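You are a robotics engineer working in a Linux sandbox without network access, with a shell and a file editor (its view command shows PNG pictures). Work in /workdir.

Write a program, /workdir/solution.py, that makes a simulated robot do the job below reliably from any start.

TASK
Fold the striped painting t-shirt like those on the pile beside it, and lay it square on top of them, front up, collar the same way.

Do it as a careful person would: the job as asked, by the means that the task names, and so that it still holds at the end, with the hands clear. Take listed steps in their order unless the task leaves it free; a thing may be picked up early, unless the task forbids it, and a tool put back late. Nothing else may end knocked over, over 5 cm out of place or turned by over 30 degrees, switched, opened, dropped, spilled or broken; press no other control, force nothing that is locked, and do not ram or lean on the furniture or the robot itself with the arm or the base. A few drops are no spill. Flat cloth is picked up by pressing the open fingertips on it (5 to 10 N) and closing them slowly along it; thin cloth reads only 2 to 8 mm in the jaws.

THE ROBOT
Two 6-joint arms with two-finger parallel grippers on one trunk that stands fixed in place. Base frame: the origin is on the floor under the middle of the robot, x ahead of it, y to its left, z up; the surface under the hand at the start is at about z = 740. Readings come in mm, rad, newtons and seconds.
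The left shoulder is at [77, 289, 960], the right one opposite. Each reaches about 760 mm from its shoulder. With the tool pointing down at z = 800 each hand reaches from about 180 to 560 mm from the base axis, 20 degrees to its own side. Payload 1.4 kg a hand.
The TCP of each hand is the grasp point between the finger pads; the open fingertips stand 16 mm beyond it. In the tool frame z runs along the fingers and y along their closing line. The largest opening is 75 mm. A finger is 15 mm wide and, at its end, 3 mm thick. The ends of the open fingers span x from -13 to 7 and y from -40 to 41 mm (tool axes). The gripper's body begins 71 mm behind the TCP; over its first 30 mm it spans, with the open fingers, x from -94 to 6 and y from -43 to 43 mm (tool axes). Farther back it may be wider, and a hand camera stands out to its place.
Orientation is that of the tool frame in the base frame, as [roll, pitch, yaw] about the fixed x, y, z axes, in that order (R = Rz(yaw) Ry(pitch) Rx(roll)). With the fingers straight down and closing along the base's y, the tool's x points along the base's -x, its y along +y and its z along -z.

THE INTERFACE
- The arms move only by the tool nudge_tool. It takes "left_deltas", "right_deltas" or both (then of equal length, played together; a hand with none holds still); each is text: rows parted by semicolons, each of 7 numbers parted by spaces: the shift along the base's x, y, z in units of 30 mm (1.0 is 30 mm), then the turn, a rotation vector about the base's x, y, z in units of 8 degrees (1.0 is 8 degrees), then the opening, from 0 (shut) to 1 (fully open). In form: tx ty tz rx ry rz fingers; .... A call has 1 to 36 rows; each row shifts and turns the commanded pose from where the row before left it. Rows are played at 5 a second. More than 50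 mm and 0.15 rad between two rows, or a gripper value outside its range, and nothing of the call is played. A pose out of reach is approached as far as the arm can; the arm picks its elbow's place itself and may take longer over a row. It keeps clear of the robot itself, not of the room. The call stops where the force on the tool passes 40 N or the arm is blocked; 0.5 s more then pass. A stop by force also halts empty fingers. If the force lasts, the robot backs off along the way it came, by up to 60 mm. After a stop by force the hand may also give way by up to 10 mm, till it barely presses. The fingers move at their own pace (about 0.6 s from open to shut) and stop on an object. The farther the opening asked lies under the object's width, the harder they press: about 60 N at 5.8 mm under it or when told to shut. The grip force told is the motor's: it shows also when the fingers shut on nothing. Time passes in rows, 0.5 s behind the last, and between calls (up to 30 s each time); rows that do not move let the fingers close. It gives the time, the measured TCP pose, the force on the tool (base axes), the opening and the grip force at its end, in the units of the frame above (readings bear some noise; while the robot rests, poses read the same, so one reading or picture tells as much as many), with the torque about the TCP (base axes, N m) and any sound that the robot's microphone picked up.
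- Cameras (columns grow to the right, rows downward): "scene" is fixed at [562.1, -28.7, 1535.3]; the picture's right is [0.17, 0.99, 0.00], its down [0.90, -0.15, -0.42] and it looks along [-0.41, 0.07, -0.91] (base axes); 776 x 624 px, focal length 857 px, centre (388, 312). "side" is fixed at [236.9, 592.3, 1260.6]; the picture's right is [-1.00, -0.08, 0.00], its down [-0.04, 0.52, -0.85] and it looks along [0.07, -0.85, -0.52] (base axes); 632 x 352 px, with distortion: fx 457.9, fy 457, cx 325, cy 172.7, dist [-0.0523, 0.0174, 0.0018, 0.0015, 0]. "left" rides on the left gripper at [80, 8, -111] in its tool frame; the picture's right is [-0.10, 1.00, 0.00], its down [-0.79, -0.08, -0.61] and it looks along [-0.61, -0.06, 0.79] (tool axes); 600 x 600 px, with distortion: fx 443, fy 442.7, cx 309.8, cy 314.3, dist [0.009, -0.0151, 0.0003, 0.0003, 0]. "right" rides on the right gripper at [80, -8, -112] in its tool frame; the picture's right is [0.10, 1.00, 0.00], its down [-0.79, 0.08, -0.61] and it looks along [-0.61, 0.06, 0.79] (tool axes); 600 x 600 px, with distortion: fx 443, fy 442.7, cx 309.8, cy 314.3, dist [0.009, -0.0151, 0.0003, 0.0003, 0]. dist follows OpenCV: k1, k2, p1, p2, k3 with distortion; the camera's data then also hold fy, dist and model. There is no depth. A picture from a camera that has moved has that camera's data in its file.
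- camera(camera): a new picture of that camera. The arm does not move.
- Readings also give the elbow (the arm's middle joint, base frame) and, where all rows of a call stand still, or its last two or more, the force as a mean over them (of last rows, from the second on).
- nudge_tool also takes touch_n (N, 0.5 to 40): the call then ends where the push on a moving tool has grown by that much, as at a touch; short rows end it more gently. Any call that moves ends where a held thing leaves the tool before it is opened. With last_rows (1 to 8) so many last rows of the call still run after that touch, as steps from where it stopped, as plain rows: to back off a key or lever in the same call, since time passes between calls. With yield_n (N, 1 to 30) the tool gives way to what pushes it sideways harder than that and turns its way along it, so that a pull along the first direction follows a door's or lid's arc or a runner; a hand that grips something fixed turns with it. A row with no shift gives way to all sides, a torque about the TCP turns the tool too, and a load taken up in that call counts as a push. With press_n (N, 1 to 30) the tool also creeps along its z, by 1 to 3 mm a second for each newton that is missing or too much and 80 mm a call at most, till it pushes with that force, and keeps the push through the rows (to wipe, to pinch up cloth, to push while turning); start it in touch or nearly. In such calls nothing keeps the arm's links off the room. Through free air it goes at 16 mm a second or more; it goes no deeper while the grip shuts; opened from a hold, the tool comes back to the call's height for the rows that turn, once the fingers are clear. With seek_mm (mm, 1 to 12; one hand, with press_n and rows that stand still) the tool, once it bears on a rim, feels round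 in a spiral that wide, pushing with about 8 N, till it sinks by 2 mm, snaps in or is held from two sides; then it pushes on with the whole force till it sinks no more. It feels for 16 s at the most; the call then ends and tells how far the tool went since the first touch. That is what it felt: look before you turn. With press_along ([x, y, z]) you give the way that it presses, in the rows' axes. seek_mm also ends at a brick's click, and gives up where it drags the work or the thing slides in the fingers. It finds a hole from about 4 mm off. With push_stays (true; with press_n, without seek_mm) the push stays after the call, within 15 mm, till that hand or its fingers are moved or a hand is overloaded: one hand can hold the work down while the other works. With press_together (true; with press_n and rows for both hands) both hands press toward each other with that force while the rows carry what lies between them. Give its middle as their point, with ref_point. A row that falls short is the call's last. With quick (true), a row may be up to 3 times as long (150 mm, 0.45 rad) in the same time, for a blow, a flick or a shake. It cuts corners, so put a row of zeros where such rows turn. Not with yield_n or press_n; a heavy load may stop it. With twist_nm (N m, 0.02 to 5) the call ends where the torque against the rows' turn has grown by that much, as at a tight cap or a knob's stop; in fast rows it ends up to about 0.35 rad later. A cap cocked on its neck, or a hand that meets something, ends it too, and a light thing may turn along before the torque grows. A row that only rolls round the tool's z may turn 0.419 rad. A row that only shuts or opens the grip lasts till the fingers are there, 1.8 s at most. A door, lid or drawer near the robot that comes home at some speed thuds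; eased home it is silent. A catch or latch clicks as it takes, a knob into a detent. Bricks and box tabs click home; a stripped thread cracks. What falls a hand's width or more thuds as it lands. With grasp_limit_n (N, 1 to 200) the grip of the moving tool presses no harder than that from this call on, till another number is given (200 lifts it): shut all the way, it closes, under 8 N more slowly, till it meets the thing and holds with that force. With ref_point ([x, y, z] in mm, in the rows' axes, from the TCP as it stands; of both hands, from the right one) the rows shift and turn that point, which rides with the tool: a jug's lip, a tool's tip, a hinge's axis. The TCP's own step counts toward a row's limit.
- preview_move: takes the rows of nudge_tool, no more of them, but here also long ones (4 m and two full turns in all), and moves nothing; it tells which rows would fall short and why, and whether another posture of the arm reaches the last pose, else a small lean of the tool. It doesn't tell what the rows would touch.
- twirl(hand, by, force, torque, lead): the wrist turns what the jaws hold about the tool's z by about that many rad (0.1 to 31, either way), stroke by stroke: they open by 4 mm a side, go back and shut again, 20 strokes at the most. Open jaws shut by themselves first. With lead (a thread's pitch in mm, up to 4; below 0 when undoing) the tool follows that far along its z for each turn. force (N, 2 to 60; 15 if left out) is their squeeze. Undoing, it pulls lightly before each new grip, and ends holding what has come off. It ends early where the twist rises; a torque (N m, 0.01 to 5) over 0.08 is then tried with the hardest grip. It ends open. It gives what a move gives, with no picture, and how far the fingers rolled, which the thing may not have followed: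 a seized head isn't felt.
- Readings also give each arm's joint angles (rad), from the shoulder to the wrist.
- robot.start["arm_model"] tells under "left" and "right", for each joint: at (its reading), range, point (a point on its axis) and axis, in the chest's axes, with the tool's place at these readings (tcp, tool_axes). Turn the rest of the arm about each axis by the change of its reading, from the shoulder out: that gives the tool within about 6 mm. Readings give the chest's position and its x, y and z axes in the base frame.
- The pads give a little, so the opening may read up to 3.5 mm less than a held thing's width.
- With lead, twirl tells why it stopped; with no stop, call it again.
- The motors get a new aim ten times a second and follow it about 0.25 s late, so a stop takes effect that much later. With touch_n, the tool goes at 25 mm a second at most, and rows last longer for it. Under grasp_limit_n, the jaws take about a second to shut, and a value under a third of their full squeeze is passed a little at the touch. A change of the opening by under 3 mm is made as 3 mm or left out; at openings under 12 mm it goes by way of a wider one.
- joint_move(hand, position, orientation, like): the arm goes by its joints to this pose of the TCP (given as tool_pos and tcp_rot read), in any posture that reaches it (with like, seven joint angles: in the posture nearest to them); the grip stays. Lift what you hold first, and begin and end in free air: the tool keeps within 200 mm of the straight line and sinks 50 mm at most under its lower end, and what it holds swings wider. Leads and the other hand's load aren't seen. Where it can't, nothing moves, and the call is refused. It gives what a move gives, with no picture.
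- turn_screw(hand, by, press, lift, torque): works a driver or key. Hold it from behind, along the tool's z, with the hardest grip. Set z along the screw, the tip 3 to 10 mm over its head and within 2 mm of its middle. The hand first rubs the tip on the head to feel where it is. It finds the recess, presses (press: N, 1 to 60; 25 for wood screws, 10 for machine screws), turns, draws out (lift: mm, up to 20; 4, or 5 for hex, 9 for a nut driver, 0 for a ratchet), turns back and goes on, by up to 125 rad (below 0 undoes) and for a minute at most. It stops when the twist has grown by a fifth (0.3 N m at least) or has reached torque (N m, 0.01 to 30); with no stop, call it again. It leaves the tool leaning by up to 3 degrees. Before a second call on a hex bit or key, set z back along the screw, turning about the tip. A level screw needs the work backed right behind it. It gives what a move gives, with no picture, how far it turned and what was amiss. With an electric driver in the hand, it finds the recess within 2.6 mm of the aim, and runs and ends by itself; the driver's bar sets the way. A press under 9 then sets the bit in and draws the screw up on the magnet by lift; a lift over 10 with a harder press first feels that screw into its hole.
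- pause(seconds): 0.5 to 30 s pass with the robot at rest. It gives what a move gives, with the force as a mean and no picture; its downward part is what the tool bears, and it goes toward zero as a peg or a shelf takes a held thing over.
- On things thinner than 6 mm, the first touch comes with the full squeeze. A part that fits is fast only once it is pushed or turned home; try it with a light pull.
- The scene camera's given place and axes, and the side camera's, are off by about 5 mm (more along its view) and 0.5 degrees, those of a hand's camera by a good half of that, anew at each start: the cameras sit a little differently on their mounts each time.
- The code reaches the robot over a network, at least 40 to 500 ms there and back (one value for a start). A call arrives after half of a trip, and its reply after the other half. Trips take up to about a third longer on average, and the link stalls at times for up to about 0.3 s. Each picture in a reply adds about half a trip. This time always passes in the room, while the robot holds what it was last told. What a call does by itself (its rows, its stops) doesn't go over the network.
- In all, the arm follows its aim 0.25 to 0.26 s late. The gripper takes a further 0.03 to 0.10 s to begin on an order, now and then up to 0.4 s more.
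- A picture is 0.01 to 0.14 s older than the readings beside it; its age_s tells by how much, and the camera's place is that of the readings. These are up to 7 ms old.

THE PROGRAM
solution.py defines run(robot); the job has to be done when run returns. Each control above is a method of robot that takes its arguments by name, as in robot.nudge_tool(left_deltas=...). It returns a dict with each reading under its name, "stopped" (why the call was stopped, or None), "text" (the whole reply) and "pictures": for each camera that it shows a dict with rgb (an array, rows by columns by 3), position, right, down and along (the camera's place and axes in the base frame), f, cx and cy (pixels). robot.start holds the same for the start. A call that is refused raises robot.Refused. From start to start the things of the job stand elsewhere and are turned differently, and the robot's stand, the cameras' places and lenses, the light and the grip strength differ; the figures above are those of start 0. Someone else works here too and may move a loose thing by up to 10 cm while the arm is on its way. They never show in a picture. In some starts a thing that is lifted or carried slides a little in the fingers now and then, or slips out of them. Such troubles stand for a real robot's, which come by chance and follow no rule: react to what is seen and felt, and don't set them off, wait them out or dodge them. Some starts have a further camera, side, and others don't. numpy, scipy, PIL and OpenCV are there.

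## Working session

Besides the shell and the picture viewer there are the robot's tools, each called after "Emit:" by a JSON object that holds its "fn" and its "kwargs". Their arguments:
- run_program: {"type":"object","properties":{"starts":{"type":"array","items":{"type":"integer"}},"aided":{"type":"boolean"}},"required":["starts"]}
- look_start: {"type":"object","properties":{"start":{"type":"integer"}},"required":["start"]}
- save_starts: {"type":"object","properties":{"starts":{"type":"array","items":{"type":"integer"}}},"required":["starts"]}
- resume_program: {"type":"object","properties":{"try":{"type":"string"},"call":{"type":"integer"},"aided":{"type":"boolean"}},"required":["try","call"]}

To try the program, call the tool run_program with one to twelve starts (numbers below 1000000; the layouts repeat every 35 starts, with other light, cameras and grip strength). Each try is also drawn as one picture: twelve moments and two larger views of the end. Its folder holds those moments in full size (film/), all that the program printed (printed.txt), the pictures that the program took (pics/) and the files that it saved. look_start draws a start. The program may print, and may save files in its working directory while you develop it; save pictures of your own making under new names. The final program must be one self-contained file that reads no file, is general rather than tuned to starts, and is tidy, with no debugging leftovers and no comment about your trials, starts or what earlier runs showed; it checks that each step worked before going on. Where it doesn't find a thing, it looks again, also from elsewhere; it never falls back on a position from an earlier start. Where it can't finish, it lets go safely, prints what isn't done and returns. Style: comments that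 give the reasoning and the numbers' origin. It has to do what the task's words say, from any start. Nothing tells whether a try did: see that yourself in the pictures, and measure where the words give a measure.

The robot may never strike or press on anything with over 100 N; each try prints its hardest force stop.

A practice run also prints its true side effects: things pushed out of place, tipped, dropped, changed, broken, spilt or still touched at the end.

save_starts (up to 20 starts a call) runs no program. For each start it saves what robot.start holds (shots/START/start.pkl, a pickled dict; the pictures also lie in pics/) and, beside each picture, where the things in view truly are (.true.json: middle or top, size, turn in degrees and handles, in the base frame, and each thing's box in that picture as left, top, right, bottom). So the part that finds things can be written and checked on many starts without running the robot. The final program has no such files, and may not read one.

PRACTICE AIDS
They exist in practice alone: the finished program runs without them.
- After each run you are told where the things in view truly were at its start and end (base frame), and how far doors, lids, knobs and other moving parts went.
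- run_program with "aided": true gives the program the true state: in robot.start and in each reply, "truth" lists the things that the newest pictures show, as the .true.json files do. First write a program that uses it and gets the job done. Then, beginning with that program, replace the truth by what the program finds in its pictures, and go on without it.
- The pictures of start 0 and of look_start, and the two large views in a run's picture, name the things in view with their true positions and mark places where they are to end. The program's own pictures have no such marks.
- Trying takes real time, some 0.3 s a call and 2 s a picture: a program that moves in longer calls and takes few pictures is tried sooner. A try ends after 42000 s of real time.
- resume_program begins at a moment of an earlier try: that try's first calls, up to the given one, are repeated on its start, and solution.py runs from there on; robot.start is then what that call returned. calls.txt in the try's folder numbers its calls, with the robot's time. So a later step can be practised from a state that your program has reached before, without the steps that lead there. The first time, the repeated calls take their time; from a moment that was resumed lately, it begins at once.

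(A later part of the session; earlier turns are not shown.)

```bash
cd /workdir; cat dev/a3.py
```

```text
import cv2
import numpy as np
from scipy.linalg import block_diag
from scipy.spatial.transform import Rotation
import os, time, pickle                                                                 #DEV
np.set_printoptions(suppress=True, precision=1, linewidth=200)                          #DEV
SID = int(os.getcwd().split('start')[-1].split('_')[0]) if 'start' in os.getcwd() else -1   #DEV
def log(*a):                                                                            #DEV
    with open('log.txt', 'a') as f: print(*a, file=f)                                   #DEV

# Units: mm, degrees and newtons. Whatever comes in pairs is in the order left, right.
HANDS = ("left", "right")
LEFT, RIGHT, BOTH = 0, 1, slice(None)
TABLE = 740.0       # height of the table top, from the robot's description
TIP = 16.0          # the fingertips stand this far beyond the TCP
OPEN = 75.0         # largest opening of the jaws
UP = np.array([0.0, 0.0, 1.0])


class Trouble(Exception):
    """A step did not work out; the message says what is wrong."""


def heading(angle):
    """Level unit vector at this angle from the base's x axis."""
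    return np.array([np.cos(np.radians(angle)), np.sin(np.radians(angle))])


def angle_of(vector):
    return np.degrees(np.arctan2(vector[..., 1], vector[..., 0]))


def at(xy, z):
    """Level points lifted to the height z."""
    xy = np.asarray(xy, float)[..., :2]
    return np.concatenate([xy, np.broadcast_to(z, xy.shape[:-1])[..., None]], -1)


def dot(a, b):
    return (a * b).sum(-1, keepdims=True)


def unit(vector):
    return vector / np.sqrt(dot(vector, vector))


def spin(vector):
    """Rotation matrices for an array of rotation vectors (rad)."""
    matrices = Rotation.from_rotvec(np.reshape(vector, (-1, 3))).as_matrix()
    return matrices.reshape(np.shape(vector) + (3,))


# --------------------------------------------------------------------------------------
# A model of the arms, to choose hand orientations that reach and that keep clear
# --------------------------------------------------------------------------------------

# The state of a hand is a row of eight numbers. With yaw, pitch and roll at 0 the fingers
# point down and close along y. Pitch swings them forward, keeping the closing line level.
XYZ, ANGLES, GAP, PRESS = slice(0, 3), slice(3, 6), 6, 7
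FINGERS_DOWN = np.diag([-1.0, 1.0, -1.0])

# Link lengths and joint ranges are those of robot.start["arm_model"].
BASES = np.array([[60.0, 300.0, 960.0], [60.0, -300.0, 960.0]])
UPPER_ARM, FOREARM = 264.0, 252.2
STIFFNESS = np.array([75, 70, 70, 20, 20, 10.0])  # N m/rad, measured by pressing on the table

# Balls (x, y, z, radius; tool axes) round the fingers, the gripper's body and its camera.
TOOL_BALLS = np.array([
    [-3, 0, 8, 22], [-15, 0, -25, 30], [-10, 28, -50, 22], [-10, -28, -50, 22],
    [-12, 22, -85, 24], [-12, -22, -85, 24], [-76, 22, -85, 24], [-76, -22, -85, 24],
    [-44, 0, -125, 34], [35, 0, -125, 10], [86, 0, -118, 24]], float)
RADII = np.r_[TOOL_BALLS[:, 3], 35, 38, 40, 38, 36, 36, 45]   # then wrist to elbow
STAND_FRONT, STAND_TOP = 150.0, 845.0    # edge of the platform that carries the arms


def tool_axes(angles):
    """Rotation matrices of the tool for an array of (yaw, pitch, roll)."""
    yaw, pitch, roll = np.reshape(angles, (-1, 3)).T
    turned = Rotation.from_euler("yxz", np.c_[-pitch, roll, yaw], degrees=True).as_matrix()
    return (turned @ FINGERS_DOWN).reshape(np.shape(angles) + (3,))


def posture(tcp, axes):
    """Inverse kinematics of both arms: a point on each joint's axis, those axes, and how
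    far the joints stay inside their ranges (rad)."""
    x, z = axes[..., 0], axes[..., 2]
    wrist = tcp - 166 * z - 44 * x
    out = unit((wrist - BASES) * [1, 1, 0])
    across = np.cross(UP, out)
    link = unit(z - dot(z, across) * across)
    wrist_axis = np.cross(link, across)
    shoulder, fore = BASES + 20 * out, wrist - 74 * link

    def tilt(vector):
        return np.arctan2(dot(vector, out), vector[..., 2:])

    span = np.sqrt(dot(fore - shoulder, fore - shoulder))
    cosine = (UPPER_ARM ** 2 + span ** 2 - FOREARM ** 2) / (2 * UPPER_ARM * span)
    q2 = tilt(fore - shoulder) - np.arccos(np.clip(cosine, -1, 1))
    elbow = shoulder + UPPER_ARM * (np.sin(q2) * out + np.cos(q2) * UP)
    q3 = (tilt(fore - elbow) - q2 + 1.243) % (2 * np.pi) - 1
    q4 = (tilt(link) - q2 - q3 + np.pi) % (2 * np.pi) - np.pi
    q5 = np.arcsin(dot(z, across))
    q6 = np.arctan2(dot(np.cross(wrist_axis, x), z), -dot(wrist_axis, x))
    slack = np.concatenate([2.0 - q2, q2 + 1.5, 2.85 - q3, 1.54 - abs(q4), 1.5 - abs(q5),
                            2.06 - abs(q6), (505 - span) / 100], -1)
    points = np.stack([BASES + 0 * out, shoulder, elbow, fore, wrist, wrist], -2)
    return points, np.stack([UP + 0 * out, across, across, across, wrist_axis, z], -2), slack


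def levers_of(tcp, axes):
    """The joints' axes, and how far the TCP moves (mm/rad) as each of them turns."""
    points, joint_axes, _ = posture(tcp, axes)
    return joint_axes, np.cross(joint_axes, tcp[..., None, :] - points)


# Each joint stands a little off its reading. The TCP is still read well in front of its own
# shoulder, and the worse the more the posture differs from this one.
HOME_LEVERS = levers_of(np.array([[430.0, 280, 850], [430.0, -280, 850]]),
                        np.array([FINGERS_DOWN] * 2))[1]


class Arms:
    """Plays paths of both hands, given as true fingertip places."""

    def __init__(self, robot):
        self.robot = robot
        self.reading = robot.start
        # What the readings miss, for each hand: six joint offsets (rad), a shift in base
        # axes, and a shift of the camera on its mount. They are found from pictures.
        self.errors = np.zeros((2, 12))
        self.resume(self.widths())

    def measured(self):
        """TCPs and tool axes as the motors tell them."""
        tcp = np.array([self.reading[hand + "_tool_pos"] for hand in HANDS], float)
        angles = [self.reading[hand + "_tcp_rot"] for hand in HANDS]
        return tcp, Rotation.from_euler("xyz", angles).as_matrix()

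    def widths(self):
        return np.array([self.reading[hand + "_width"] for hand in HANDS])

    def misreading(self, joint_axes, levers):
        """True less read turn and TCP. Heights are used as read: they agree with touch."""
        offsets = self.errors[:, :6, None]
        shift = (offsets * (levers - HOME_LEVERS)).sum(-2) + self.errors[:, 6:9]
        return (offsets * joint_axes).sum(-2), at(shift, 0)

    def pose(self):
        """True fingertip places and tool axes."""
        tcp, axes = self.measured()
        turn, shift = self.misreading(*levers_of(tcp, axes))
        axes = spin(turn) @ axes
        return tcp + shift + TIP * axes[..., 2], axes

    def resume(self, gaps):
        """Go on from where the hands are, as the robot does at the start and after a stop."""
        self.sent = self.measured()
        tips, axes = self.pose()
        pitch, roll, yaw = Rotation.from_matrix(axes @ FINGERS_DOWN).as_euler("yxz", degrees=True).T
        self.state = np.c_[tips, yaw, -pitch, roll, np.clip(gaps, 0, OPEN), [0, 0]]

    def command(self, states):
        """The poses to ask for. The joints are springs, so a push on the table is made by
        asking for the pose that they will give way from under just that force."""
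        axes = tool_axes(states[..., ANGLES])
        tcp = states[..., XYZ] - TIP * axes[..., 2]
        joint_axes, levers = levers_of(tcp, axes)
        turn, shift = self.misreading(joint_axes, levers)
        tip_levers = levers + np.cross(joint_axes, TIP * axes[..., None, :, 2])
        give = -tip_levers[..., 2:] / 1000 * states[..., PRESS, None, None] / STIFFNESS[:, None]
        return (tcp - shift + (give * levers).sum(-2),
                spin((give * joint_axes).sum(-2) - turn) @ axes)

    def clearances(self, states):
        """Room to spare (mm) at the joint limits, the platform, the table and between the arms."""
        tcp, axes = self.command(states)
        points, joint_axes, slack = posture(tcp, axes)
        elbow, fore, wrist = (points[..., k, :] for k in (2, 3, 4))
        bulge = np.cross(unit(fore - elbow), joint_axes[..., 1, :])   # the forearm is bowed
        links = [wrist, wrist + 45 * joint_axes[..., 4, :], fore]
        links += [fore + k * ((elbow - fore) / 4 + 15 * bulge) for k in (1, 2, 3)] + [elbow]
        tool = tcp[..., None, :] + TOOL_BALLS[:, :3] @ np.swapaxes(axes, -1, -2)
        balls = np.concatenate([tool, np.stack(links, -2)], -2)
        apart = balls[..., LEFT, :, None, :] - balls[..., RIGHT, None, :, :]
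        between = (np.sqrt((apart ** 2).sum(-1)) - RADII[:, None] - RADII).min(-1)
        ahead, above = balls[..., :14, 0] - STAND_FRONT, balls[..., :14, 2] - STAND_TOP
        stand = np.where((ahead > 0) & (above > 0), np.hypot(ahead, above),
                         np.maximum(ahead, above)) - RADII[:14]
        upward = tool_axes(states[..., ANGLES])[..., 2, :]
        table = (states[..., 2:3] - TABLE + upward @ (TOOL_BALLS[4:, :3] - TIP * UP).T
                 - TOOL_BALLS[4:, 3])
        flat = states.shape[:-2] + (-1,)
        return 100 * slack.reshape(flat), stand.reshape(flat), table.reshape(flat), between

    def ease(self, path, tied=True):
        """Turn the hands along a path as little and as smoothly as reach and clearance
        allow (Gauss-Newton). Near the table the closing line is kept level."""
        count = len(path)
        low = (path[..., 2] < TABLE + 20) & (path[..., GAP] > 0) | (path[..., PRESS] > 0)
        weights = np.where(low[..., None], [10.0, 1.0, 400.0], 1.0)
        steps = (np.eye(count) - np.eye(count, k=-1))[0 if tied else 1:]
        stay = np.diag(weights.ravel()) + np.kron(steps.T @ steps, np.eye(6)) * (6 if tied else 1e4)
        probes = np.r_[np.zeros((1, 6)), np.eye(6) / 2].reshape(7, 1, 2, 3)

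        def shortfalls(changes, parting):
            trial = np.repeat(path[None], len(changes), 0)
            trial[..., ANGLES] += changes
            rooms = zip(self.clearances(trial), (8, 12, 14, 22), (14, 7, 7, parting))
            return np.concatenate([weight * np.maximum(margin - room, 0)
                                   for room, margin, weight in rooms], -1)

        change = np.zeros(count * 6)
        # Reach comes first: the arms are parted only once both have a sensible posture.
        for parting in (0, 0, 0, 0.5, 1, 2) + (4,) * 14:
            lack = shortfalls(change.reshape(count, 2, 3) + probes, parting)
            slope = (2 * (lack[1:] - lack[0])).transpose(1, 0, 2)
            normal = stay + block_diag(*(slope @ slope.transpose(0, 2, 1)))
            step = np.linalg.solve(normal, stay @ change + (slope @ lack[0, ..., None]).ravel())
            trials = change - np.outer([1, 0.5, 0.2, 0.05], np.clip(step, -15, 15))
            costs = (shortfalls(trials.reshape(-1, count, 2, 3), parting) ** 2).sum((1, 2))
            change = trials[np.argmin(costs + (trials @ stay * trials).sum(1))]
        eased = path.copy()
        eased[..., ANGLES] += change.reshape(count, 2, 3)
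        return eased

    def plan(self, goals):
        """States, one for each row, from the present one through the goals."""
        path = [self.state]
        for goal, step, rows in goals:
            way = np.nan_to_num(goal - path[-1])
            rows = max(rows, np.linalg.norm(way[:, XYZ], axis=1).max() / step,
                       np.linalg.norm(way[:, ANGLES], axis=1).max() / 8)
            rows = int(np.ceil(rows))
            path += list(path[-1] + way * np.linspace(1 / rows, 1, rows)[:, None, None])
        return self.ease(np.array(path[1:]))

    def move(self, *goals, tag=''):
        path = self.plan(goals)
        rooms = [r.min(-1) for r in self.clearances(path)]                               #DEV
        bad = any(r.min() < m for r, m in zip(rooms, (2, 3, 5, 10)))                     #DEV
        log('!!' if bad else '..', tag, 'slack/stand/table/gap', np.array([r.min() for r in rooms]).round(), 'rows', [int(r.argmin()) for r in rooms], 'of', len(path), 'end', path[-1][:, :6].round().ravel())  #DEV
        self.path = path                                                                 #DEV
        rows = []
        tcp, axes = self.sent
        for goal_tcp, goal_axes, gap in zip(*self.command(path), path[..., GAP]):
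            shift = goal_tcp - tcp
            turn = Rotation.from_matrix(goal_axes @ np.swapaxes(axes, 1, 2)).as_rotvec()
            # A row may be 50 mm and 0.15 rad long; its units are 30 mm and 8 degrees.
            parts = 1 + int(max(np.linalg.norm(shift, axis=1).max() / 49.5,
                                np.linalg.norm(turn, axis=1).max() / 0.148))
            rows += [np.c_[shift / 30 / parts, np.degrees(turn) / 8 / parts,
                           np.clip(gap / OPEN, 0, 1)]] * parts
            tcp, axes = goal_tcp, goal_axes
        for first in range(0, len(rows), 36):
            call = {hand + "_deltas": ";".join(" ".join("%.4f" % x for x in row[k])
                                               for row in rows[first:first + 36])
                    for k, hand in enumerate(HANDS)}
            t0 = time.time()                                                             #DEV
            self.reading = self.robot.nudge_tool(**call)
            r = self.reading; ex = [l for l in r['text'].split('\n') if l and not l.startswith(('time_s', 'left_', 'right_', 'chest', 'left joints', 'right joints', 'stops so'))]  #DEV
            log('[%s] rows %d t=%.1f real %.0f' % (tag, len(rows[first:first + 36]), r['time_s'], time.time() - t0), r['stopped'] or '', ex or '')   #DEV
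            if self.reading["stopped"] or "out of reach" in self.reading["text"]:
                self.resume(rows[min(first + 35, len(rows) - 1)][:, GAP] * OPEN)
                log('     tips', self.pose()[0].ravel(), 'w', self.widths())                #DEV
                raise Trouble("a move was stopped: %s" % (self.reading["stopped"] or "out of reach"))
        self.sent, self.state = (tcp, axes), path[-1]
        log('     off', (self.pose()[0] - self.state[:, XYZ]).ravel(), 'F', r['left_contact_force'], r['right_contact_force'], 'w', self.widths())   #DEV


def aim(tip=None, yaw=None, pitch=None, roll=None, gap=None, press=None, hand=BOTH,
        step=45.0, rows=1):
    """A goal for Arms.move. What is left out stays as it is. Step is the way of one row."""
    goal = np.full((2, 8), np.nan)
    for column, value in zip((XYZ, 3, 4, 5, GAP, PRESS), (tip, yaw, pitch, roll, gap, press)):
        if value is not None:
            goal[hand, column] = value
    return goal, step, rows
```

```bash
cd /workdir; cat dev/s3.py
```

```text
# --------------------------------------------------------------------------------------
# Seeing: the hand cameras tell bare table from cloth
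# --------------------------------------------------------------------------------------

# Half of the flat shirt's outline, as measured in pictures: (way from the hem to the
# collar, way from the middle line). Hem corner, armpit, cuff, shoulder seam, collar.
HALF_SHIRT = [(0, 166), (264, 167), (248, 205), (336, 260), (346, 252), (408, 143),
              (438, 66), (451, 54), (436, 25)]
# The same for a folded one, from its middle, in parts of its length and width.
HALF_FOLDED = [(-0.49, 0.37), (-0.44, 0.455), (-0.26, 0.485), (0.40, 0.497), (0.46, 0.35),
               (0.50, 0.275), (0.455, 0.13)]
SHIRT, FOLDED = (np.array(half + [(a, -b) for a, b in half[::-1]], float)
                 for half in (HALF_SHIRT, HALF_FOLDED))
PILE_TOP = TABLE + 42       # two folded shirts of 21 mm
PILE_RIM = TABLE + 28       # the height at which the upper one is widest

CELL, CORNER = 2.0, np.array([130.0, -720.0])     # the map of the table
GRID = CORNER + CELL * np.moveaxis(np.mgrid[:330, :630], 0, -1)

# Usual sizes of a hand's errors (see Arms.errors); the wrist joints are the least exact.
ERROR_SIZES = np.r_[np.radians([0.7, 0.6, 0.6, 1.7, 1.3, 2.0]), 2.5, 2.5, 3.0, 2.5, 2.5, 2.5]


def disc(size):
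    return cv2.getStructuringElement(cv2.MORPH_ELLIPSE, (size, size))


def placed(outline, pose):
    """An outline, or one point of it, laid on the table at the pose (x, y, angle)."""
    return pose[:2] + np.asarray(outline) @ np.array([heading(pose[2]), heading(pose[2] + 90)])


class View:
    """A picture of a hand's camera, each pixel marked cloth (1), table (-1) or unknown (0)."""

    def __init__(self, hand, picture, tcps, axes, width):
        self.hand, self.tcp, self.axes = hand, tcps[hand], axes[hand]
        joint_axes, levers = levers_of(tcps, axes)
        self.joint_axes, self.levers = joint_axes[hand], (levers - HOME_LEVERS)[hand]
        self.offset = np.array(picture["position"], float) - self.tcp
        self.frame = np.array([picture[key] for key in ("right", "down", "along")], float)
        self.lens = (np.array([[picture["f"], 0, picture["cx"]],
                               [0, picture.get("fy", picture["f"]), picture["cy"]], [0, 0, 1.0]]),
                     np.array(picture.get("dist", [0] * 5), float))
        rgb = cv2.GaussianBlur(np.asarray(picture["rgb"])[..., :3].astype(np.float32), (0, 0), 1.2)
        light = rgb.sum(2)
        warmth = (rgb[..., 0] - rgb[..., 2]) / (light + 1)
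        free = ~self.own_gripper(light.shape, width)
        # Wood has a warmth of 0.2 to 0.35, the grey cloth about 0, its stripes less. Each
        # camera has its own cast, so the limit is put half way between the two it sees.
        wood = free & (warmth > 0.16)
        wood_warmth, wood_light = ((np.median(warmth[wood]), np.median(light[wood]))
                                   if wood.sum() > 2000 else (0.27, 0.8 * np.median(light[free])))
        grey = free & (light > 0.9 * wood_light) & (warmth < wood_warmth - 0.13)
        grey_warmth = np.median(warmth[grey]) if grey.sum() > 2000 else wood_warmth - 0.26
        wood = warmth > (wood_warmth + grey_warmth) / 2
        self.stripes = free & (warmth < grey_warmth - 0.14) & (light > 0.25 * wood_light)
        # The robot is as grey as the cloth, but much darker.
        cloth = ~wood & ((light > 0.6 * wood_light) | self.stripes)
        wood &= light > 0.15 * wood_light
        self.rgb = rgb                                                                   #DEV
        self.marks = (cloth.astype(np.float32) - wood) * free

    def rays(self, pixels):
        """Directions (camera axes) of an array of (column, row)."""
        flat = cv2.undistortPoints(np.float32(pixels).reshape(-1, 1, 2), *self.lens)[:, 0]
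        return np.c_[flat, np.ones(len(flat))]

    def own_gripper(self, shape, width):
        """Pixels that may show the hand itself: its outline in the plane of the fingers."""
        rows, columns = np.mgrid[:shape[0]:4, :shape[1]:4]
        rays = self.rays(np.dstack([columns, rows])) @ self.frame @ self.axes
        eye = self.offset @ self.axes
        _, y, z = (eye + rays * (-eye[0] / np.minimum(rays[:, :1], -0.01))).T
        finger = (z < 42) & (abs(abs(y) - width / 2 - 5) < np.interp(z, [-50, 0, 42], [38, 17, 11]))
        hidden = (finger | (z < -50)).reshape(rows.shape)
        return np.kron(hidden, np.ones((4, 4), bool))[:shape[0], :shape[1]]

    def camera(self, errors):
        """The camera's true place and axes."""
        offsets, shift, mount = np.split(errors[self.hand], [6, 9])
        turn, tcp = spin(offsets @ self.joint_axes), self.tcp + offsets @ self.levers + shift
        return tcp + turn @ (self.offset + self.axes @ mount), self.frame @ turn.T

    def edge_rays(self):
        """Rays through some hundred pixels where cloth borders on table."""
        table = cv2.morphologyEx(np.uint8(self.marks < 0), cv2.MORPH_OPEN, disc(5))
        cloth = cv2.morphologyEx(np.uint8(self.marks > 0), cv2.MORPH_CLOSE, disc(5))
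        known = cv2.erode(cv2.morphologyEx(table | cloth, cv2.MORPH_CLOSE, disc(5)), disc(9))
        rows, columns = np.nonzero(cv2.morphologyEx(table, cv2.MORPH_GRADIENT, disc(3)) & known)
        picked = np.random.default_rng(0).permutation(len(rows))[:300]
        return self.rays(np.c_[columns, rows][picked]) if len(picked) else np.zeros((0, 3))

    def on_level(self, rays, errors, z):
        place, frame = self.camera(errors)
        rays = rays @ frame
        return (place + rays * (z - place[2]) / np.minimum(rays[:, 2:], -0.05))[:, :2]

    def from_above(self, image, errors, z):
        """An image of this view drawn on the map, as if all of it lay at the height z."""
        place, frame = self.camera(errors)
        x, y, depth = np.moveaxis(np.float32((at(GRID, z) - place) @ frame.T), -1, 0)
        x, y = x / np.maximum(depth, 1), y / np.maximum(depth, 1)
        (matrix, (k1, k2, *_)), radius = self.lens, x * x + y * y
        scale = np.where((depth > 1) & (radius < 1.2), 1 + radius * (k1 + radius * k2), 1e4)
        return cv2.remap(np.float32(image), np.float32(matrix[0, 2] + matrix[0, 0] * x * scale),
                         np.float32(matrix[1, 2] + matrix[1, 1] * y * scale), cv2.INTER_LINEAR)


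def table_map(views, errors, z):
    """Marks of the map's cells at the height z. A cell through which any view sees the
    table is empty: that takes off what a thick edge hides from a slanting view."""
    marks = np.array([view.from_above(view.marks, errors, z) for view in views])
    return np.float32(np.where(marks.min(0) < -0.01, -1, marks.max(0) > 0.01))


def search(marks, outline, angles):
    """The pose at which an outline fits the map best, to about a centimetre."""
    coarse, cell = cv2.resize(marks, None, fx=1 / 3, fy=1 / 3, interpolation=cv2.INTER_AREA), 3 * CELL
    middle = outline.mean(0)
    half = int(np.linalg.norm(outline - middle, axis=1).max() / cell) + 6
    coarse = np.pad(coarse, half)
    best = (-np.inf, None)
    for angle in angles:
        corners = placed(outline - middle, np.array([0, 0, angle])) / cell + half
        inside = cv2.fillPoly(np.zeros((2 * half + 1,) * 2, np.float32),
                              [np.int32(np.round(corners[:, ::-1]))], 1)
        scores = cv2.matchTemplate(coarse, 2 * inside - cv2.dilate(inside, disc(9)), cv2.TM_CCORR)
        centre = CORNER + CELL + cell * np.array(np.unravel_index(scores.argmax(), scores.shape))
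        if scores.max() > best[0]:
            best = (scores.max(), np.r_[placed(-middle, np.r_[centre, angle]), angle])
    return best[1]


def off_outline(points, outline):
    """Distance of points from an outline that runs clockwise; below 0 inside."""
    sides = np.roll(outline, -1, 0) - outline
    away = points[:, None] - outline
    away = away - sides * np.clip(dot(away, sides) / dot(sides, sides), 0, 1)
    nearest = dot(away, away)[..., 0].argmin(1)
    away, sides = away[np.arange(len(points)), nearest], sides[nearest]
    return np.hypot(*away.T) * np.sign(sides[:, 0] * away[:, 1] - sides[:, 1] * away[:, 0])


def robust_fit(misses, guess, usual, sizes):
    """Gauss-Newton on misses(x) (mm), heeding ever less those that are far off. x is
    expected to lie within about its sizes of its usual value."""
    x = np.array(guess, float)
    for limit in (30, 20, 14, 10, 7, 5, 4, 3, 3, 3, 3):
        miss = misses(x)
        slopes = np.array([misses(x + step) - miss for step in np.diag(sizes / 200)]).T * 200
        # Neighbouring edge pixels share their errors, so each counts as 4 mm uncertain.
        weights = 1 / (1 + (miss / limit) ** 2) ** 2 / max(4, limit) ** 2
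        normal = slopes.T @ (slopes * weights[:, None]) + np.eye(len(x))
        x -= sizes * np.linalg.solve(normal, slopes.T @ (weights * miss) + (x - usual) / sizes)
    return x


def fit_shirt(views, pose, errors):
    """The flat shirt's pose and both hands' errors, from its outline in all the views."""
    rays = [view.edge_rays() for view in views]

    def misses(x):
        points = [view.on_level(ray, x[3:].reshape(2, -1), TABLE + 2) for view, ray in zip(views, rays)]
        return off_outline(np.concatenate(points), placed(SHIRT, x[:3]))

    x = robust_fit(misses, np.r_[pose, errors.ravel()], np.r_[pose, 0 * errors.ravel()],
                   np.r_[50, 50, 20, ERROR_SIZES, ERROR_SIZES])
    return x[:3], x[3:].reshape(2, -1)


def fit_pile(views, errors, marks):
    """Middle, angle, length and width of the pile. Its size is first taken as half the
    shirt's length by a little over half its width."""
    size = np.array([228.0, 188.0])
    guess = np.r_[search(marks, FOLDED * size, range(-180, 180, 6)), size]
    points = np.concatenate([view.on_level(view.edge_rays(), errors, PILE_RIM) for view in views])
    points = points[abs(off_outline(points, placed(FOLDED * size, guess))) < 30]
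    return robust_fit(lambda x: off_outline(points, placed(FOLDED * x[3:], x)), guess, guess,
                      np.array([50, 50, 20, 5, 5.0]))


def filled(outline):
    """The map's cells inside an outline."""
    corners = np.int32(np.round((outline - CORNER) / CELL * 8))[:, ::-1]
    return cv2.fillPoly(np.zeros(GRID.shape[:2], np.uint8), [corners], 1, shift=3)


def agreement(marks, region):
    """In bands 6 to 16 mm inside and outside a region's edge: the share of the cells that
    are known, and the share of these that show cloth inside and table outside."""
    inner = cv2.erode(region, disc(7)) - cv2.erode(region, disc(17))
    outer = cv2.dilate(region, disc(17)) - cv2.dilate(region, disc(7))
    votes = np.r_[marks[inner > 0], -marks[outer > 0]]
    return (votes != 0).mean(), ((votes > 0).sum() + 100) / ((votes != 0).sum() + 100)


def cloth_region(marks, seed):
    """The piece of cloth at the seed point, without specks and with its paint spots filled."""
    cloth = cv2.morphologyEx(np.uint8(marks > 0), cv2.MORPH_CLOSE, disc(3))
    outlines = cv2.findContours(cv2.morphologyEx(cloth, cv2.MORPH_OPEN, disc(3)),
                                cv2.RETR_EXTERNAL, cv2.CHAIN_APPROX_SIMPLE)[0]
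    cell = tuple(float(k) for k in (seed - CORNER)[::-1] / CELL)
    best = max(outlines, key=lambda outline: cv2.pointPolygonTest(outline, cell, True), default=None)
    return cv2.drawContours(0 * cloth, [best], 0, 1, -1) if best is not None else 0 * cloth
```

```bash
cd /workdir; cat dev/f1.py
```

```text
DRY = globals().get('DRY', False)
def V(*a): return np.array(a, float)
def snap(arms, hands=(LEFT, RIGHT)):
    tcps, axes = arms.measured()
    return [View(k, arms.robot.camera(camera=HANDS[k])["pictures"][HANDS[k]], tcps, axes, arms.widths()[k]) for k in hands]
def pics(arms, *cs):
    for c in cs:
        try: arms.robot.camera(camera=c)
        except arms.robot.Refused: pass
NTOP = [0]
def savetop(arms, views, z, name, region=None, dots=()):
    W = np.array([v.from_above(cv2.erode(np.float32(v.marks != 0), disc(3)) + .02, arms.errors, z) for v in views])
    W = W / np.array([1 + (np.linalg.norm(GRID - v.tcp[:2], axis=2) / 120) ** 6 for v in views])
    im = (np.array([v.from_above(v.rgb, arms.errors, z) for v in views]) * W[..., None]).sum(0) / (W.sum(0)[..., None] + 1e-12)
    im = cv2.resize(np.uint8(np.clip(im, 0, 255)), None, fx=2, fy=2, interpolation=cv2.INTER_CUBIC)
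    if region is not None: cv2.drawContours(im, [2 * c for c in cv2.findContours(region, 0, 1)[0]], -1, (0, 255, 0), 1)
    for p in dots: cv2.circle(im, tuple(int(k) for k in (p[:2] - CORNER)[::-1]), 3, (255, 0, 0), -1)
    NTOP[0] += 1; cv2.imwrite('top%d_%s.png' % (NTOP[0], name), im[::-1, ::-1, ::-1])
def look(arms, y=30, x=410):
    arms.move(aim([[x, y + 205, 1000], [x, y - 205, 1000]], [-90, 90], 0, 0, OPEN, 0), tag='look')
    return snap(arms)
def cloth(arms, seed, z, name, fake, y=40):
    views = look(arms, y); pics(arms, 'scene', 'side')
    region = filled(V(*fake)) if DRY else cloth_region(table_map(views, arms.errors, z), V(*seed))
    savetop(arms, views, z + 4, name, region); P = GRID[region > 0]; log('   ', name, 'box', P.min(0), P.max(0))
    return P
def extreme(P, d):
    s = P @ unit(V(*d)); return P[s > s.max() - 3].mean(0)
def see_pile(arms, ys, name):
    views = []
    for y in ys:
        arms.move(aim([370, y, 1050], 90, -20, 0, OPEN, hand=RIGHT), tag='see pile'); views += snap(arms, [RIGHT])
    if DRY: return V(PILE0[0], PILE0[1] if len(ys) > 1 else ys[0] - 45, 0, 229, 189)
    marks = table_map(views, arms.errors, PILE_RIM); marks[GRID[..., 1] > max(ys) + 110] = 0
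    pile = fit_pile(views, arms.errors, marks); region = filled(placed(FOLDED * pile[3:], pile))
    log('    pile', pile, 100 * V(*agreement(marks, region))); savetop(arms, views, PILE_RIM + 10, name, region)
    return pile
def pinch(arms, spots, yaw, pitch, gap, force, shift=0, z=TABLE, via=(), hover=None):
    spots = spots + 3 * unit(spots - BASES[:, :2])
    states = np.array([aim(at(p, h), yaw, pitch, 0, gap, f)[0] for p, h, f in ((spots, z + 45, 0), (spots, z, force), (spots + shift, z, force))])
    angles = arms.ease(states, tied=False)[1, :, ANGLES]; log('    pinch', spots.ravel(), angles.ravel())
    arms.move(*via, aim(at(spots, z + 45), *angles.T, gap), tag='hover')
    views = snap(arms)
    if hover: spots = hover(views)
    arms.move(aim(at(spots, z + 16)), aim(at(spots, z), press=force, rows=3), aim(), aim(at(spots + shift, z), gap=0, rows=5), aim(), tag='pinch')
    pics(arms, 'left', 'right')
    if not DRY and arms.widths().min() < 1: raise Trouble('pinch missed')
    return spots + shift - 3 * unit(spots - BASES[:, :2])
def edge_pinch(arms, edges, inward, gap, out, force, yaw, pitch, **kw):
    return pinch(arms, edges + inward * (gap / 2 - out), yaw, pitch, gap, force, shift=inward * 0.4 * gap, **kw)
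def release(arms, sweep=0, gap=30, up=70):
    tips = arms.state[:, XYZ] + at(sweep + np.zeros((2, 2)), 0); pics(arms, 'scene', 'left', 'right')
    arms.move(aim(gap=gap), aim(tips, step=14), aim(tips + up * UP), tag='release')
def pair(middle, z, angle, span):
    return at(middle + np.outer([.5, -.5], span * heading(angle)), z)
def calibrate(arms):
    views = look(arms)
    pose = TRUE if DRY else search(table_map(views, arms.errors, TABLE + 2), SHIRT, range(-180, 180, 6))
    arms.move(aim([[390, 10, 900], [520, -130, 880]], [-45, 45], [25, 15], 0), tag='cal'); views += snap(arms)
    arms.move(aim([[400, 190, 950], [400, -130, 950]], [-20, 20], 0, 0), aim([[540, 210, 880], [350, 60, 900]], [-45, 30], [15, 20], 0), tag='cal'); views += snap(arms)
    if not DRY:
        pose, arms.errors = fit_shirt(views, pose, arms.errors)
        log('    shirt', pose, [np.round(100 * V(*agreement(table_map([v], arms.errors, TABLE + 2), filled(placed(SHIRT, pose))))) for v in views], np.degrees(arms.errors[:, :6]))
    return views, pose
def R1(arms, views, pose, line, x0, xe=556, y=42):
    grips = [(385, line + 4), (30, line - 4)]; span = 357; yaw0 = pose[2] + V(-10, 25)
    def refit(new):
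        if DRY: return spots
        p, arms.errors = fit_shirt(views + new, pose, arms.errors); spots[:] = placed(grips, p)
        log('    shirt', p, [np.round(100 * V(*agreement(table_map([v], arms.errors, TABLE + 2), filled(placed(SHIRT, p))))) for v in views + new], np.degrees(arms.errors[:, :6]))
        savetop(arms, views + new, TABLE + 2, 'flat', filled(placed(SHIRT, p)))
        return spots + 3 * unit(spots - BASES[:, :2])
    spots = placed(grips, pose)
    pinch(arms, spots, yaw0, [0, -8], 36, 7, hover=refit, via=[aim(at(spots + [[0, 50], [30, -50]], 860), yaw0, 0, 0, 36)])
    m = spots.mean(0); a0 = pose[2]; yaw0 = arms.state[:, 3]; L = line + 166 - 14
    def P(m, z, a=90, **kw):
        f = (a - a0) / (90 - a0); return aim(pair(V(*m), z, a, span), yaw0 * (1 - f) + V(60, 90) * f, 0 if z > 800 or f > .5 else None, 0, press=0, **{'step': 38, **kw})
    T = [P(m, 785, a0, rows=2), P(m - [0, 40], 850, a0 + 20), P((m + [380, 40]) / 2, 910, (a0 + 80) / 2), P([380, 40], 970, 60), P([250, y], 1085), P([225, y], 1092), aim(), P([x0, y], TABLE + L + 12)]
    T += [P([x0 + d, y], TABLE + h) for d, h in lay(L, xe - x0 - L - 5, .5)] + [P([xe, y], 762)]
    arms.move(*T, tag='R1'); release(arms, gap=26)
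def lay(L, drag, mu=.7):
    out = []
    for f in (.06, .15, .26, .38, .5, .66):
        a = mu * f * L; s = L - f * L; out.append((f * L + a * np.arcsinh(s / a) + drag * min(1, f / .5), np.hypot(s, a) - a))
    return out
def far_edge(P, y0, y1):
    k = np.polyfit(*np.array([(y, P[abs(P[:, 1] - y) < 3, 0].max()) for y in np.arange(y0, y1, 15)]).T, 1)
    return k, heading(-np.degrees(np.arctan(k[0])))
def S3(arms, gap, out, sweep, y, W=(180, 170)):
    P = cloth(arms, (480, 40), 746, 'R1', np.array([(585, -207), (585, 228), (430, 243), (240, 128), (300, 38), (345, 53), (340, -207)]) + [0, y], y)
    hem, cuff = extreme(P, (-1, -1)), extreme(P, (-1, .25)); hem = V(P[abs(P[:, 1] - hem[1] - 14) < 6, 0].min(), hem[1] + 12)
    k, n = far_edge(P, hem[1] + 70, hem[1] + 300); e = np.array([cuff, hem]); yaw = angle_of(n) + V(-90, 90); log('    edges', e.ravel(), 'crease', k * [57.3, 1])
    E = edge_pinch(arms, e, n, gap, out, 7, yaw, 0, via=[aim(at(e + 20 * n, 860), yaw, 0, 0, gap)])
    fold = (np.polyval(k, e[:, 1]) - e[:, 0]) * n[0] - V(*W) - 12; way = 2 * fold - (gap - out) - .1 * gap - (E - e) @ n; log('    fold', fold, 'way', way)
    arms.move(*[aim(at(E + np.outer(t * way, n), TABLE + V(18, 14) + s * .36 * way), press=0, step=25) for t, s in ((.03, .35), (.25, .85), (.5, 1), (.78, .65), (1, 0))], tag='S3')
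    release(arms, n * sweep)
def S4(arms, B, gap, out, sweep, yaws, yawe, y, lift):
    P = cloth(arms, (490, 40), 748, 'S3', np.array([(585, -207), (585, 218), (490, 243), (405, 218), (415, -207)]) + [0, y], y)
    k, n = far_edge(P, y - 150, y + 150); u = V(-n[1], n[0]); a = angle_of(n)
    hem = np.array([extreme(P, -u - n), extreme(P, -u + n)]); top = (P @ u).max()
    sh = np.array([extreme(P, .5 * u + .87 * n), extreme(P, .5 * u - .87 * n)]); log('    hem', hem.ravel(), 'shoulders', sh.ravel(), 'tips', top)
    d = -u if B else u; e = sh if B else hem; yaw = a + V(*yaws); inward = heading(yaw + 90).T; inward *= np.sign(inward @ d)[:, None]
    pitch = [8, 26] if B else [26, 8]; side = np.array([[0, 0], [-30, -110]] if B else [[-30, 110], [0, 0]])
    E = edge_pinch(arms, e, inward, gap, out, 8, yaw, pitch, z=TABLE + 1, via=[aim(at(e + side, 860), yaw, pitch, 0, gap)])
    E += np.outer(E.mean(0) @ d - E @ d, d); length = sh.mean(0) @ u - hem.mean(0) @ u
    # catenary of the lifted end
    held = (gap - out) * abs(inward @ d).mean(); free = length - held; s = np.arange(50, free - 5); c = .5 * (free - s); i = np.argmin(abs(np.hypot(s, c) - c - lift))
    reach = free - s[i] + c[i] * np.arcsinh(s[i] / c[i]); way = reach - held - 5; log('    length', length, 'held', held, 'reach', reach, 'other end at', E.mean(0) + d * reach)
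    yaw1 = a + V(*yawe); Q = lambda t, z, f, **kw: aim(at(E + d * t, z), yaw * (1 - f) + yaw1 * f, [12, 32] if B else [32, 12], 0, press=0, **{'step': 30, **kw})
    arms.move(Q(2, 785, 0, rows=2), Q(0, 900, .3), Q(0, TABLE + lift, .5), tag='slide'); pics(arms, 'scene', 'side')
    arms.move(Q(way - 130, 905, .7), Q(way - 55, 830, 1), Q(way, 772, 1), tag='S4'); release(arms, d * sweep)
    return E.mean(0) + d * (reach - 110), d
def push(arms, pile, y1, lean=0):
    s = np.sign(y1 - pile[1]); x = pile[0] + 5; y0 = pile[1] - s * (pile[4] / 2 + 32); e = y1 - s * (pile[4] / 2 + 7); R = dict(hand=RIGHT)
    arms.move(aim([x, y0, 900], -90 * s, 0, 0, OPEN, **R), aim([x, y0, 800], pitch=-lean, **R), aim([x, y0, 750], rows=3, **R),
              aim([x, e, 750], step=22, **R), aim([x, e - s * 20, 752], **R), aim([x, e - s * 25, 860], **R), tag='push')
def carry(arms, B, mid, d, home, gap, out, force, sweep, yaws, yawe):
    n = V(abs(d[1]), -d[0] * np.sign(d[1]))
    P = cloth(arms, mid, 754, 'S4', [mid + n * 90 - d * 110, mid + n * 90 + d * 100, mid + d * 118, mid - n * 90 + d * 100, mid - n * 90 - d * 110], y=mid[1])
    py = min(-190, P[:, 1].min() - 118); arms.move(aim([330, 300, 1000], -30, hand=LEFT), tag='aside')
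    push(arms, home, py); pile = see_pile(arms, [py + 45], 'pile2'); a = angle_of(n); yaw = a + V(*yaws)
    e = np.array([extreme(P, .55 * d + .83 * n), extreme(P, .55 * d - .83 * n)]); pitch = [10, 28]
    via = [aim([[420, 200, 950], [330, -150, 950]], yaw, pitch, 0), aim(at(e + [[0, 0], [-30, -110]], 860), yaw, pitch, 0, gap)]
    diag = np.array([-d - n, -d + n]) * .707; line = heading(yaw + 90).T; line *= np.sign(line @ -d)[:, None]; plow = (line * diag).sum(1) > .5
    spots = np.where(plow[:, None], e + line * (gap / 2 - out) + np.array([-n, n]) * 14 * (abs(line @ n) < .4)[:, None], e + diag * (gap / 2 - out / 2))
    E = pinch(arms, spots, yaw, pitch, gap, force, shift=line * .4 * gap * plow[:, None], z=TABLE + 2, via=via)
    m = E.mean(0); span = np.linalg.norm(E[0] - E[1]); a0 = angle_of(E[0] - E[1]); a1 = pile[2] + 90; L = m @ d - (P @ d).min(); back = (P @ d).max() - m @ d
    log('    corners', e.ravel(), 'span,L,back', V(span, L, back), 'plow', plow); yaw = arms.state[:, 3]; pit = arms.state[:, 4]; w = heading(pile[2])
    def Q(m, z, f=1, **kw): return aim(pair(V(*m), z, a0 + (a1 - a0) * f, span), yaw * (1 - f) + V(*yawe) * f, pit * (1 - f), 0, press=0, **{'step': 30, **kw})
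    end = pile[:2] + w * ((L - back) / 2); first = end - w * (L - 8); hang = PILE_TOP + L + 35
    arms.move(Q(m, 785, 0, rows=2), Q(m - d * 45, 880, 0), Q(m - d * 100, 960, .15), Q((m + first) / 2 + [20, 0], hang, .55), Q(first + w * 30, hang), Q(first, hang - 10), tag='hang'); pics(arms, 'scene', 'side', 'left', 'right')
    arms.move(Q(first, PILE_TOP + L), *[Q(first + w * t, PILE_TOP + h + 10, step=26) for t, h in lay(L, -12, .6)[1:5]], Q(end, PILE_TOP + 24, step=26), tag='laypile')
    release(arms, w * sweep, gap=34)
    arms.move(aim([300, 100, 950], -30, 0, 0, hand=LEFT), aim([300, 300, 1000], -30, 0, 0, hand=LEFT), tag='aside'); see_pile(arms, [py + 45], 'done'); pics(arms, 'scene', 'side')
    arms.move(aim([pile[0], py - 150, 850], 90, 25, 0, hand=RIGHT), tag='sideview'); pics(arms, 'right')
    arms.move(aim([pile[0], py - 100, 930], 90, 0, 0, hand=RIGHT), tag='up')
    push(arms, pile, home[1], 15); see_pile(arms, [home[1] + 45], 'back'); pics(arms, 'scene', 'side')
ST = [1, 2, 5, 7, 8, 11, 13, 20, 21, 22, 23, 29]
def run(robot):
    arms = Arms(robot); k = ST.index(SID) if SID in ST else SID % 12; B = k % 2; j = k // 2
    try:
        views, pose = calibrate(arms)
        arms.move(aim([400, 250, 1000], -45, 0, 0, hand=LEFT), tag='aside'); home = see_pile(arms, [-300, -470], 'pile')
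        v1 = [(92, 250), (96, 250), (96, 275)][k % 3]; v3 = [(44, 10, 40), (44, 10, 0), (32, 10, 30), (56, 10, 45)][(k // 3 + k) % 4]; y = 15 if B else 42
        v4 = [(50, 10, 35, (-45, 45), (-45, 45)), (50, 10, 0, (-45, 45), (-45, 45)), (36, 10, 30, (-45, 45), (-45, 45))][j % 3]
        if j >= 3: v4 = v4[:3] + (((-40, 40), (-40, -10)) if B else ((-30, 40), (10, 40)))
        v5 = ([(60, 8, 10, 0, (-45, 45), (35, 90)), (70, 8, 12, 0, (-45, 10), (35, 90)), (50, 8, 10, 25, (-45, 45), (20, 70))] if B else
              [(60, 8, 10, 35, (-45, 45), (50, 45)), (56, 8, 13, 40, (-45, 45), (50, 45)), (50, 8, 10, 30, (-40, 30), (50, 55))])[(j + j // 3) % 3]
        log('VARIANT', 'B' if B else 'A', v1, v3, v4, v5)
        R1(arms, views, pose, *v1, y=y); S3(arms, *v3, y); mid, d = S4(arms, B, *v4, y, 270 if B else 244); carry(arms, B, mid, d, home, *v5)
    except Trouble as e: log('FAILED', e); pics(arms, 'scene', 'side', 'left', 'right')
```

```bash
cd /workdir; cat dev/mont.py; ls runs/012_start1 runs/012_start1/pics | head -100
```

```text
import cv2, numpy as np, sys
def mont(files,out,cols=4,w=480):
    ims=[]
    for f in files:
        im=cv2.imread(f) if isinstance(f,str) else f
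        h=int(im.shape[0]*w/im.shape[1]); im=cv2.resize(im,(w,h),interpolation=cv2.INTER_AREA)
        if isinstance(f,str): cv2.putText(im,f[-28:],(3,12),0,0.4,(0,255,255),1)
        ims.append(im)
    H=max(i.shape[0] for i in ims)
    rows=(len(ims)+cols-1)//cols
    M=np.zeros((rows*H,cols*w,3),np.uint8)
    for k,i in enumerate(ims): M[k//cols*H:k//cols*H+i.shape[0],k%cols*w:(k%cols+1)*w]=i
    cv2.imwrite(out,M)
if __name__=='__main__':
    mont(sys.argv[4:],sys.argv[1],int(sys.argv[2]),int(sys.argv[3]))
runs/012_start1:
calls.txt
film
film.png
log.txt
pics
printed.txt
solution.py
top1_pile.png
top2_flat.png
top3_R1.png
top4_S3.png
top5_S4.png
top6_pile2.png
top7_done.png
top8_back.png

runs/012_start1/pics:
000_left.json
000_left.png
000_right.json
000_right.png
000_scene.json
000_scene.png
000_side.json
000_side.png
002_left.json
002_left.png
003_right.json
003_right.png
006_left.json
006_left.png
007_right.json
007_right.png
009_left.json
009_left.png
010_right.json
010_right.png
014_right.json
014_right.png
017_right.json
017_right.png
019_left.json
019_left.png
020_right.json
020_right.png
024_left.json
024_left.png
025_right.json
025_right.png
029_scene.json
029_scene.png
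030_left.json
030_left.png
031_right.json
031_right.png
035_left.json
035_left.png
036_right.json
036_right.png
037_scene.json
037_scene.png
038_side.json
038_side.png
040_left.json
040_left.png
041_right.json
041_right.png
044_left.json
044_left.png
045_right.json
045_right.png
047_scene.json
047_scene.png
048_left.json
048_left.png
049_right.json
049_right.png
053_left.json
053_left.png
054_right.json
054_right.png
055_scene.json
055_scene.png
056_side.json
056_side.png
058_left.json
058_left.png
059_right.json
059_right.png
062_left.json
062_left.png
063_right.json
063_right.png
065_scene.json
065_scene.png
066_side.json
066_side.png
068_scene.json
068_scene.png
```

```bash
cd /workdir; for s in 1 2 5 7 8 11 13 20 21 22 23 29; do echo == $s; grep -E "VARIANT|FAILED|box|fold|edges|length|corners" runs/012_start$s/log.txt; done
```

```text
== 1
VARIANT A (92, 250) (44, 10, 40) (50, 10, 35, (-45, 45), (-45, 45)) (60, 8, 10, 35, (-45, 45), (50, 45))
    R1 box [ 236. -168.] [576. 276.]
    edges [ 237.5  151.2  330.  -152.3] crease [ -5.8 550.2]
    fold [103.8  52.5] way [139.6  37. ]
    S3 box [ 330. -170.] [574. 276.]
    length 397.04055074939527 held 28.28427124746191 reach 196.63581288295705 other end at [476.   57.8]
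    S4 box [ 338. -108.] [576. 148.]
    corners [567.7 119.3 342.7 102.4] span,L,back [160.8 186.3  69.7] plow [ True  True]
== 2
VARIANT B (96, 250) (44, 10, 0) (50, 10, 35, (-45, 45), (-45, 45)) (60, 8, 10, 0, (-45, 45), (35, 90))
FAILED a move was stopped: out of reach
== 5
VARIANT A (96, 275) (32, 10, 30) (50, 10, 0, (-45, 45), (-45, 45)) (56, 8, 13, 40, (-45, 45), (50, 45))
    R1 box [ 226. -176.] [580. 274.]
    edges [ 227.3  126.   324.  -160.8] crease [ -7.2 549.7]
    fold [112.2  61.9] way [180.5  79.9]
    S3 box [ 334. -174.] [576. 274.]
    length 398.98825351892276 held 28.284271247461902 reach 198.48899344171167 other end at [474.9  57.6]
    S4 box [ 354. -106.] [590. 150.]
    corners [585.7 114.3 355.4 107.4] span,L,back [170.5 186.9  68.7] plow [ True  True]
== 7
VARIANT B (92, 250) (44, 10, 40) (50, 10, 0, (-45, 45), (-45, 45)) (70, 8, 12, 0, (-45, 10), (35, 90))
FAILED a move was stopped: stopped in row 18 (left hand): the arm was blocked (arm near the other arm); the commanded pose is now the measured one
== 8
VARIANT A (96, 250) (44, 10, 0) (36, 10, 30, (-45, 45), (-45, 45)) (50, 8, 10, 30, (-40, 30), (50, 55))
FAILED pinch missed
== 11
VARIANT B (96, 275) (32, 10, 30) (36, 10, 30, (-45, 45), (-45, 45)) (50, 8, 10, 25, (-45, 45), (20, 70))
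    R1 box [ 248. -190.] [572. 242.]
    edges [249.4 110.5 268.  -86.8] crease [ 25.8 497.3]
    fold [79.4 -8.6] way [114.7 -61.2]
    S3 box [ 240. -202.] [574. 242.]
    length 349.2516062638732 held 18.384776310850235 reach 109.2594193101734 other end at [464.4  76.3]
    S4 box [254. -14.] [580. 224.]
    corners [525.8 -10.4 256.   82. ] span,L,back [256.3 183.4  52.3] plow [False False]
FAILED a move was stopped: out of reach
== 13
VARIANT A (92, 250) (44, 10, 40) (50, 10, 35, (-30, 40), (10, 40)) (56, 8, 13, 40, (-45, 45), (50, 45))
    R1 box [ 234. -156.] [570. 282.]
    edges [235.1 139.3 260.  -58. ] crease [ 24.3 482.7]
FAILED a move was stopped: out of reach
== 20
VARIANT B (96, 250) (44, 10, 0) (50, 10, 35, (-40, 40), (-40, -10)) (70, 8, 12, 0, (-45, 10), (35, 90))
    R1 box [ 224. -196.] [584. 254.]
    edges [ 225.3  124.7  330.  -181.8] crease [ -6.7 548.3]
    fold [114.5  55.8] way [160.9  43.7]
    S3 box [ 328. -194.] [576. 254.]
    length 398.57215507525035 held 30.64177772475912 reach 163.73940259111097 other end at [452.3  22.3]
FAILED a move was stopped: out of reach
== 21
VARIANT A (96, 275) (32, 10, 30) (50, 10, 0, (-30, 40), (10, 40)) (50, 8, 10, 30, (-40, 30), (50, 55))
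    R1 box [ 232. -164.] [578. 276.]
    edges [ 233.2  140.   332.  -149.1] crease [ -2.8 551.6]
    fold [119.2  44.6] way [194.5  45.2]
    S3 box [ 346. -162.] [576. 278.]
    length 393.91747915055487 held 32.64139693806833 reach 186.41067736245205 other end at [468.2  60.8]
    S4 box [ 352. -114.] [582. 138.]
    corners [575.8 111.2 355.4  81.4] span,L,back [181.  180.5  70.7] plow [ True  True]
== 22
VARIANT B (92, 250) (44, 10, 40) (50, 10, 0, (-40, 40), (-40, -10)) (50, 8, 10, 25, (-45, 45), (20, 70))
FAILED a move was stopped: out of reach
== 23
VARIANT A (96, 250) (44, 10, 0) (36, 10, 30, (-30, 40), (10, 40)) (60, 8, 10, 35, (-45, 45), (50, 45))
    R1 box [ 232. -156.] [576. 284.]
    edges [ 233.2  170.   322.  -142. ] crease [ -1.7 546. ]
    fold [115.5  46.2] way [163.   24.3]
    S3 box [ 346. -162.] [572. 284.]
FAILED pinch missed
== 29
VARIANT B (96, 275) (32, 10, 30) (36, 10, 30, (-40, 40), (-40, -10)) (60, 8, 10, 0, (-45, 45), (35, 90))
    R1 box [ 222. -204.] [580. 246.]
    edges [ 223.5  113.2  328.  -189.8] crease [ -3.8 546.9]
    fold [123.2  48.9] way [202.5  53.9]
    S3 box [ 342. -204.] [576. 246.]
    length 403.4054432008194 held 19.917155521093427 reach 184.56689655541481 other end at [457.8   6.5]
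FAILED a move was stopped: out of reach
```

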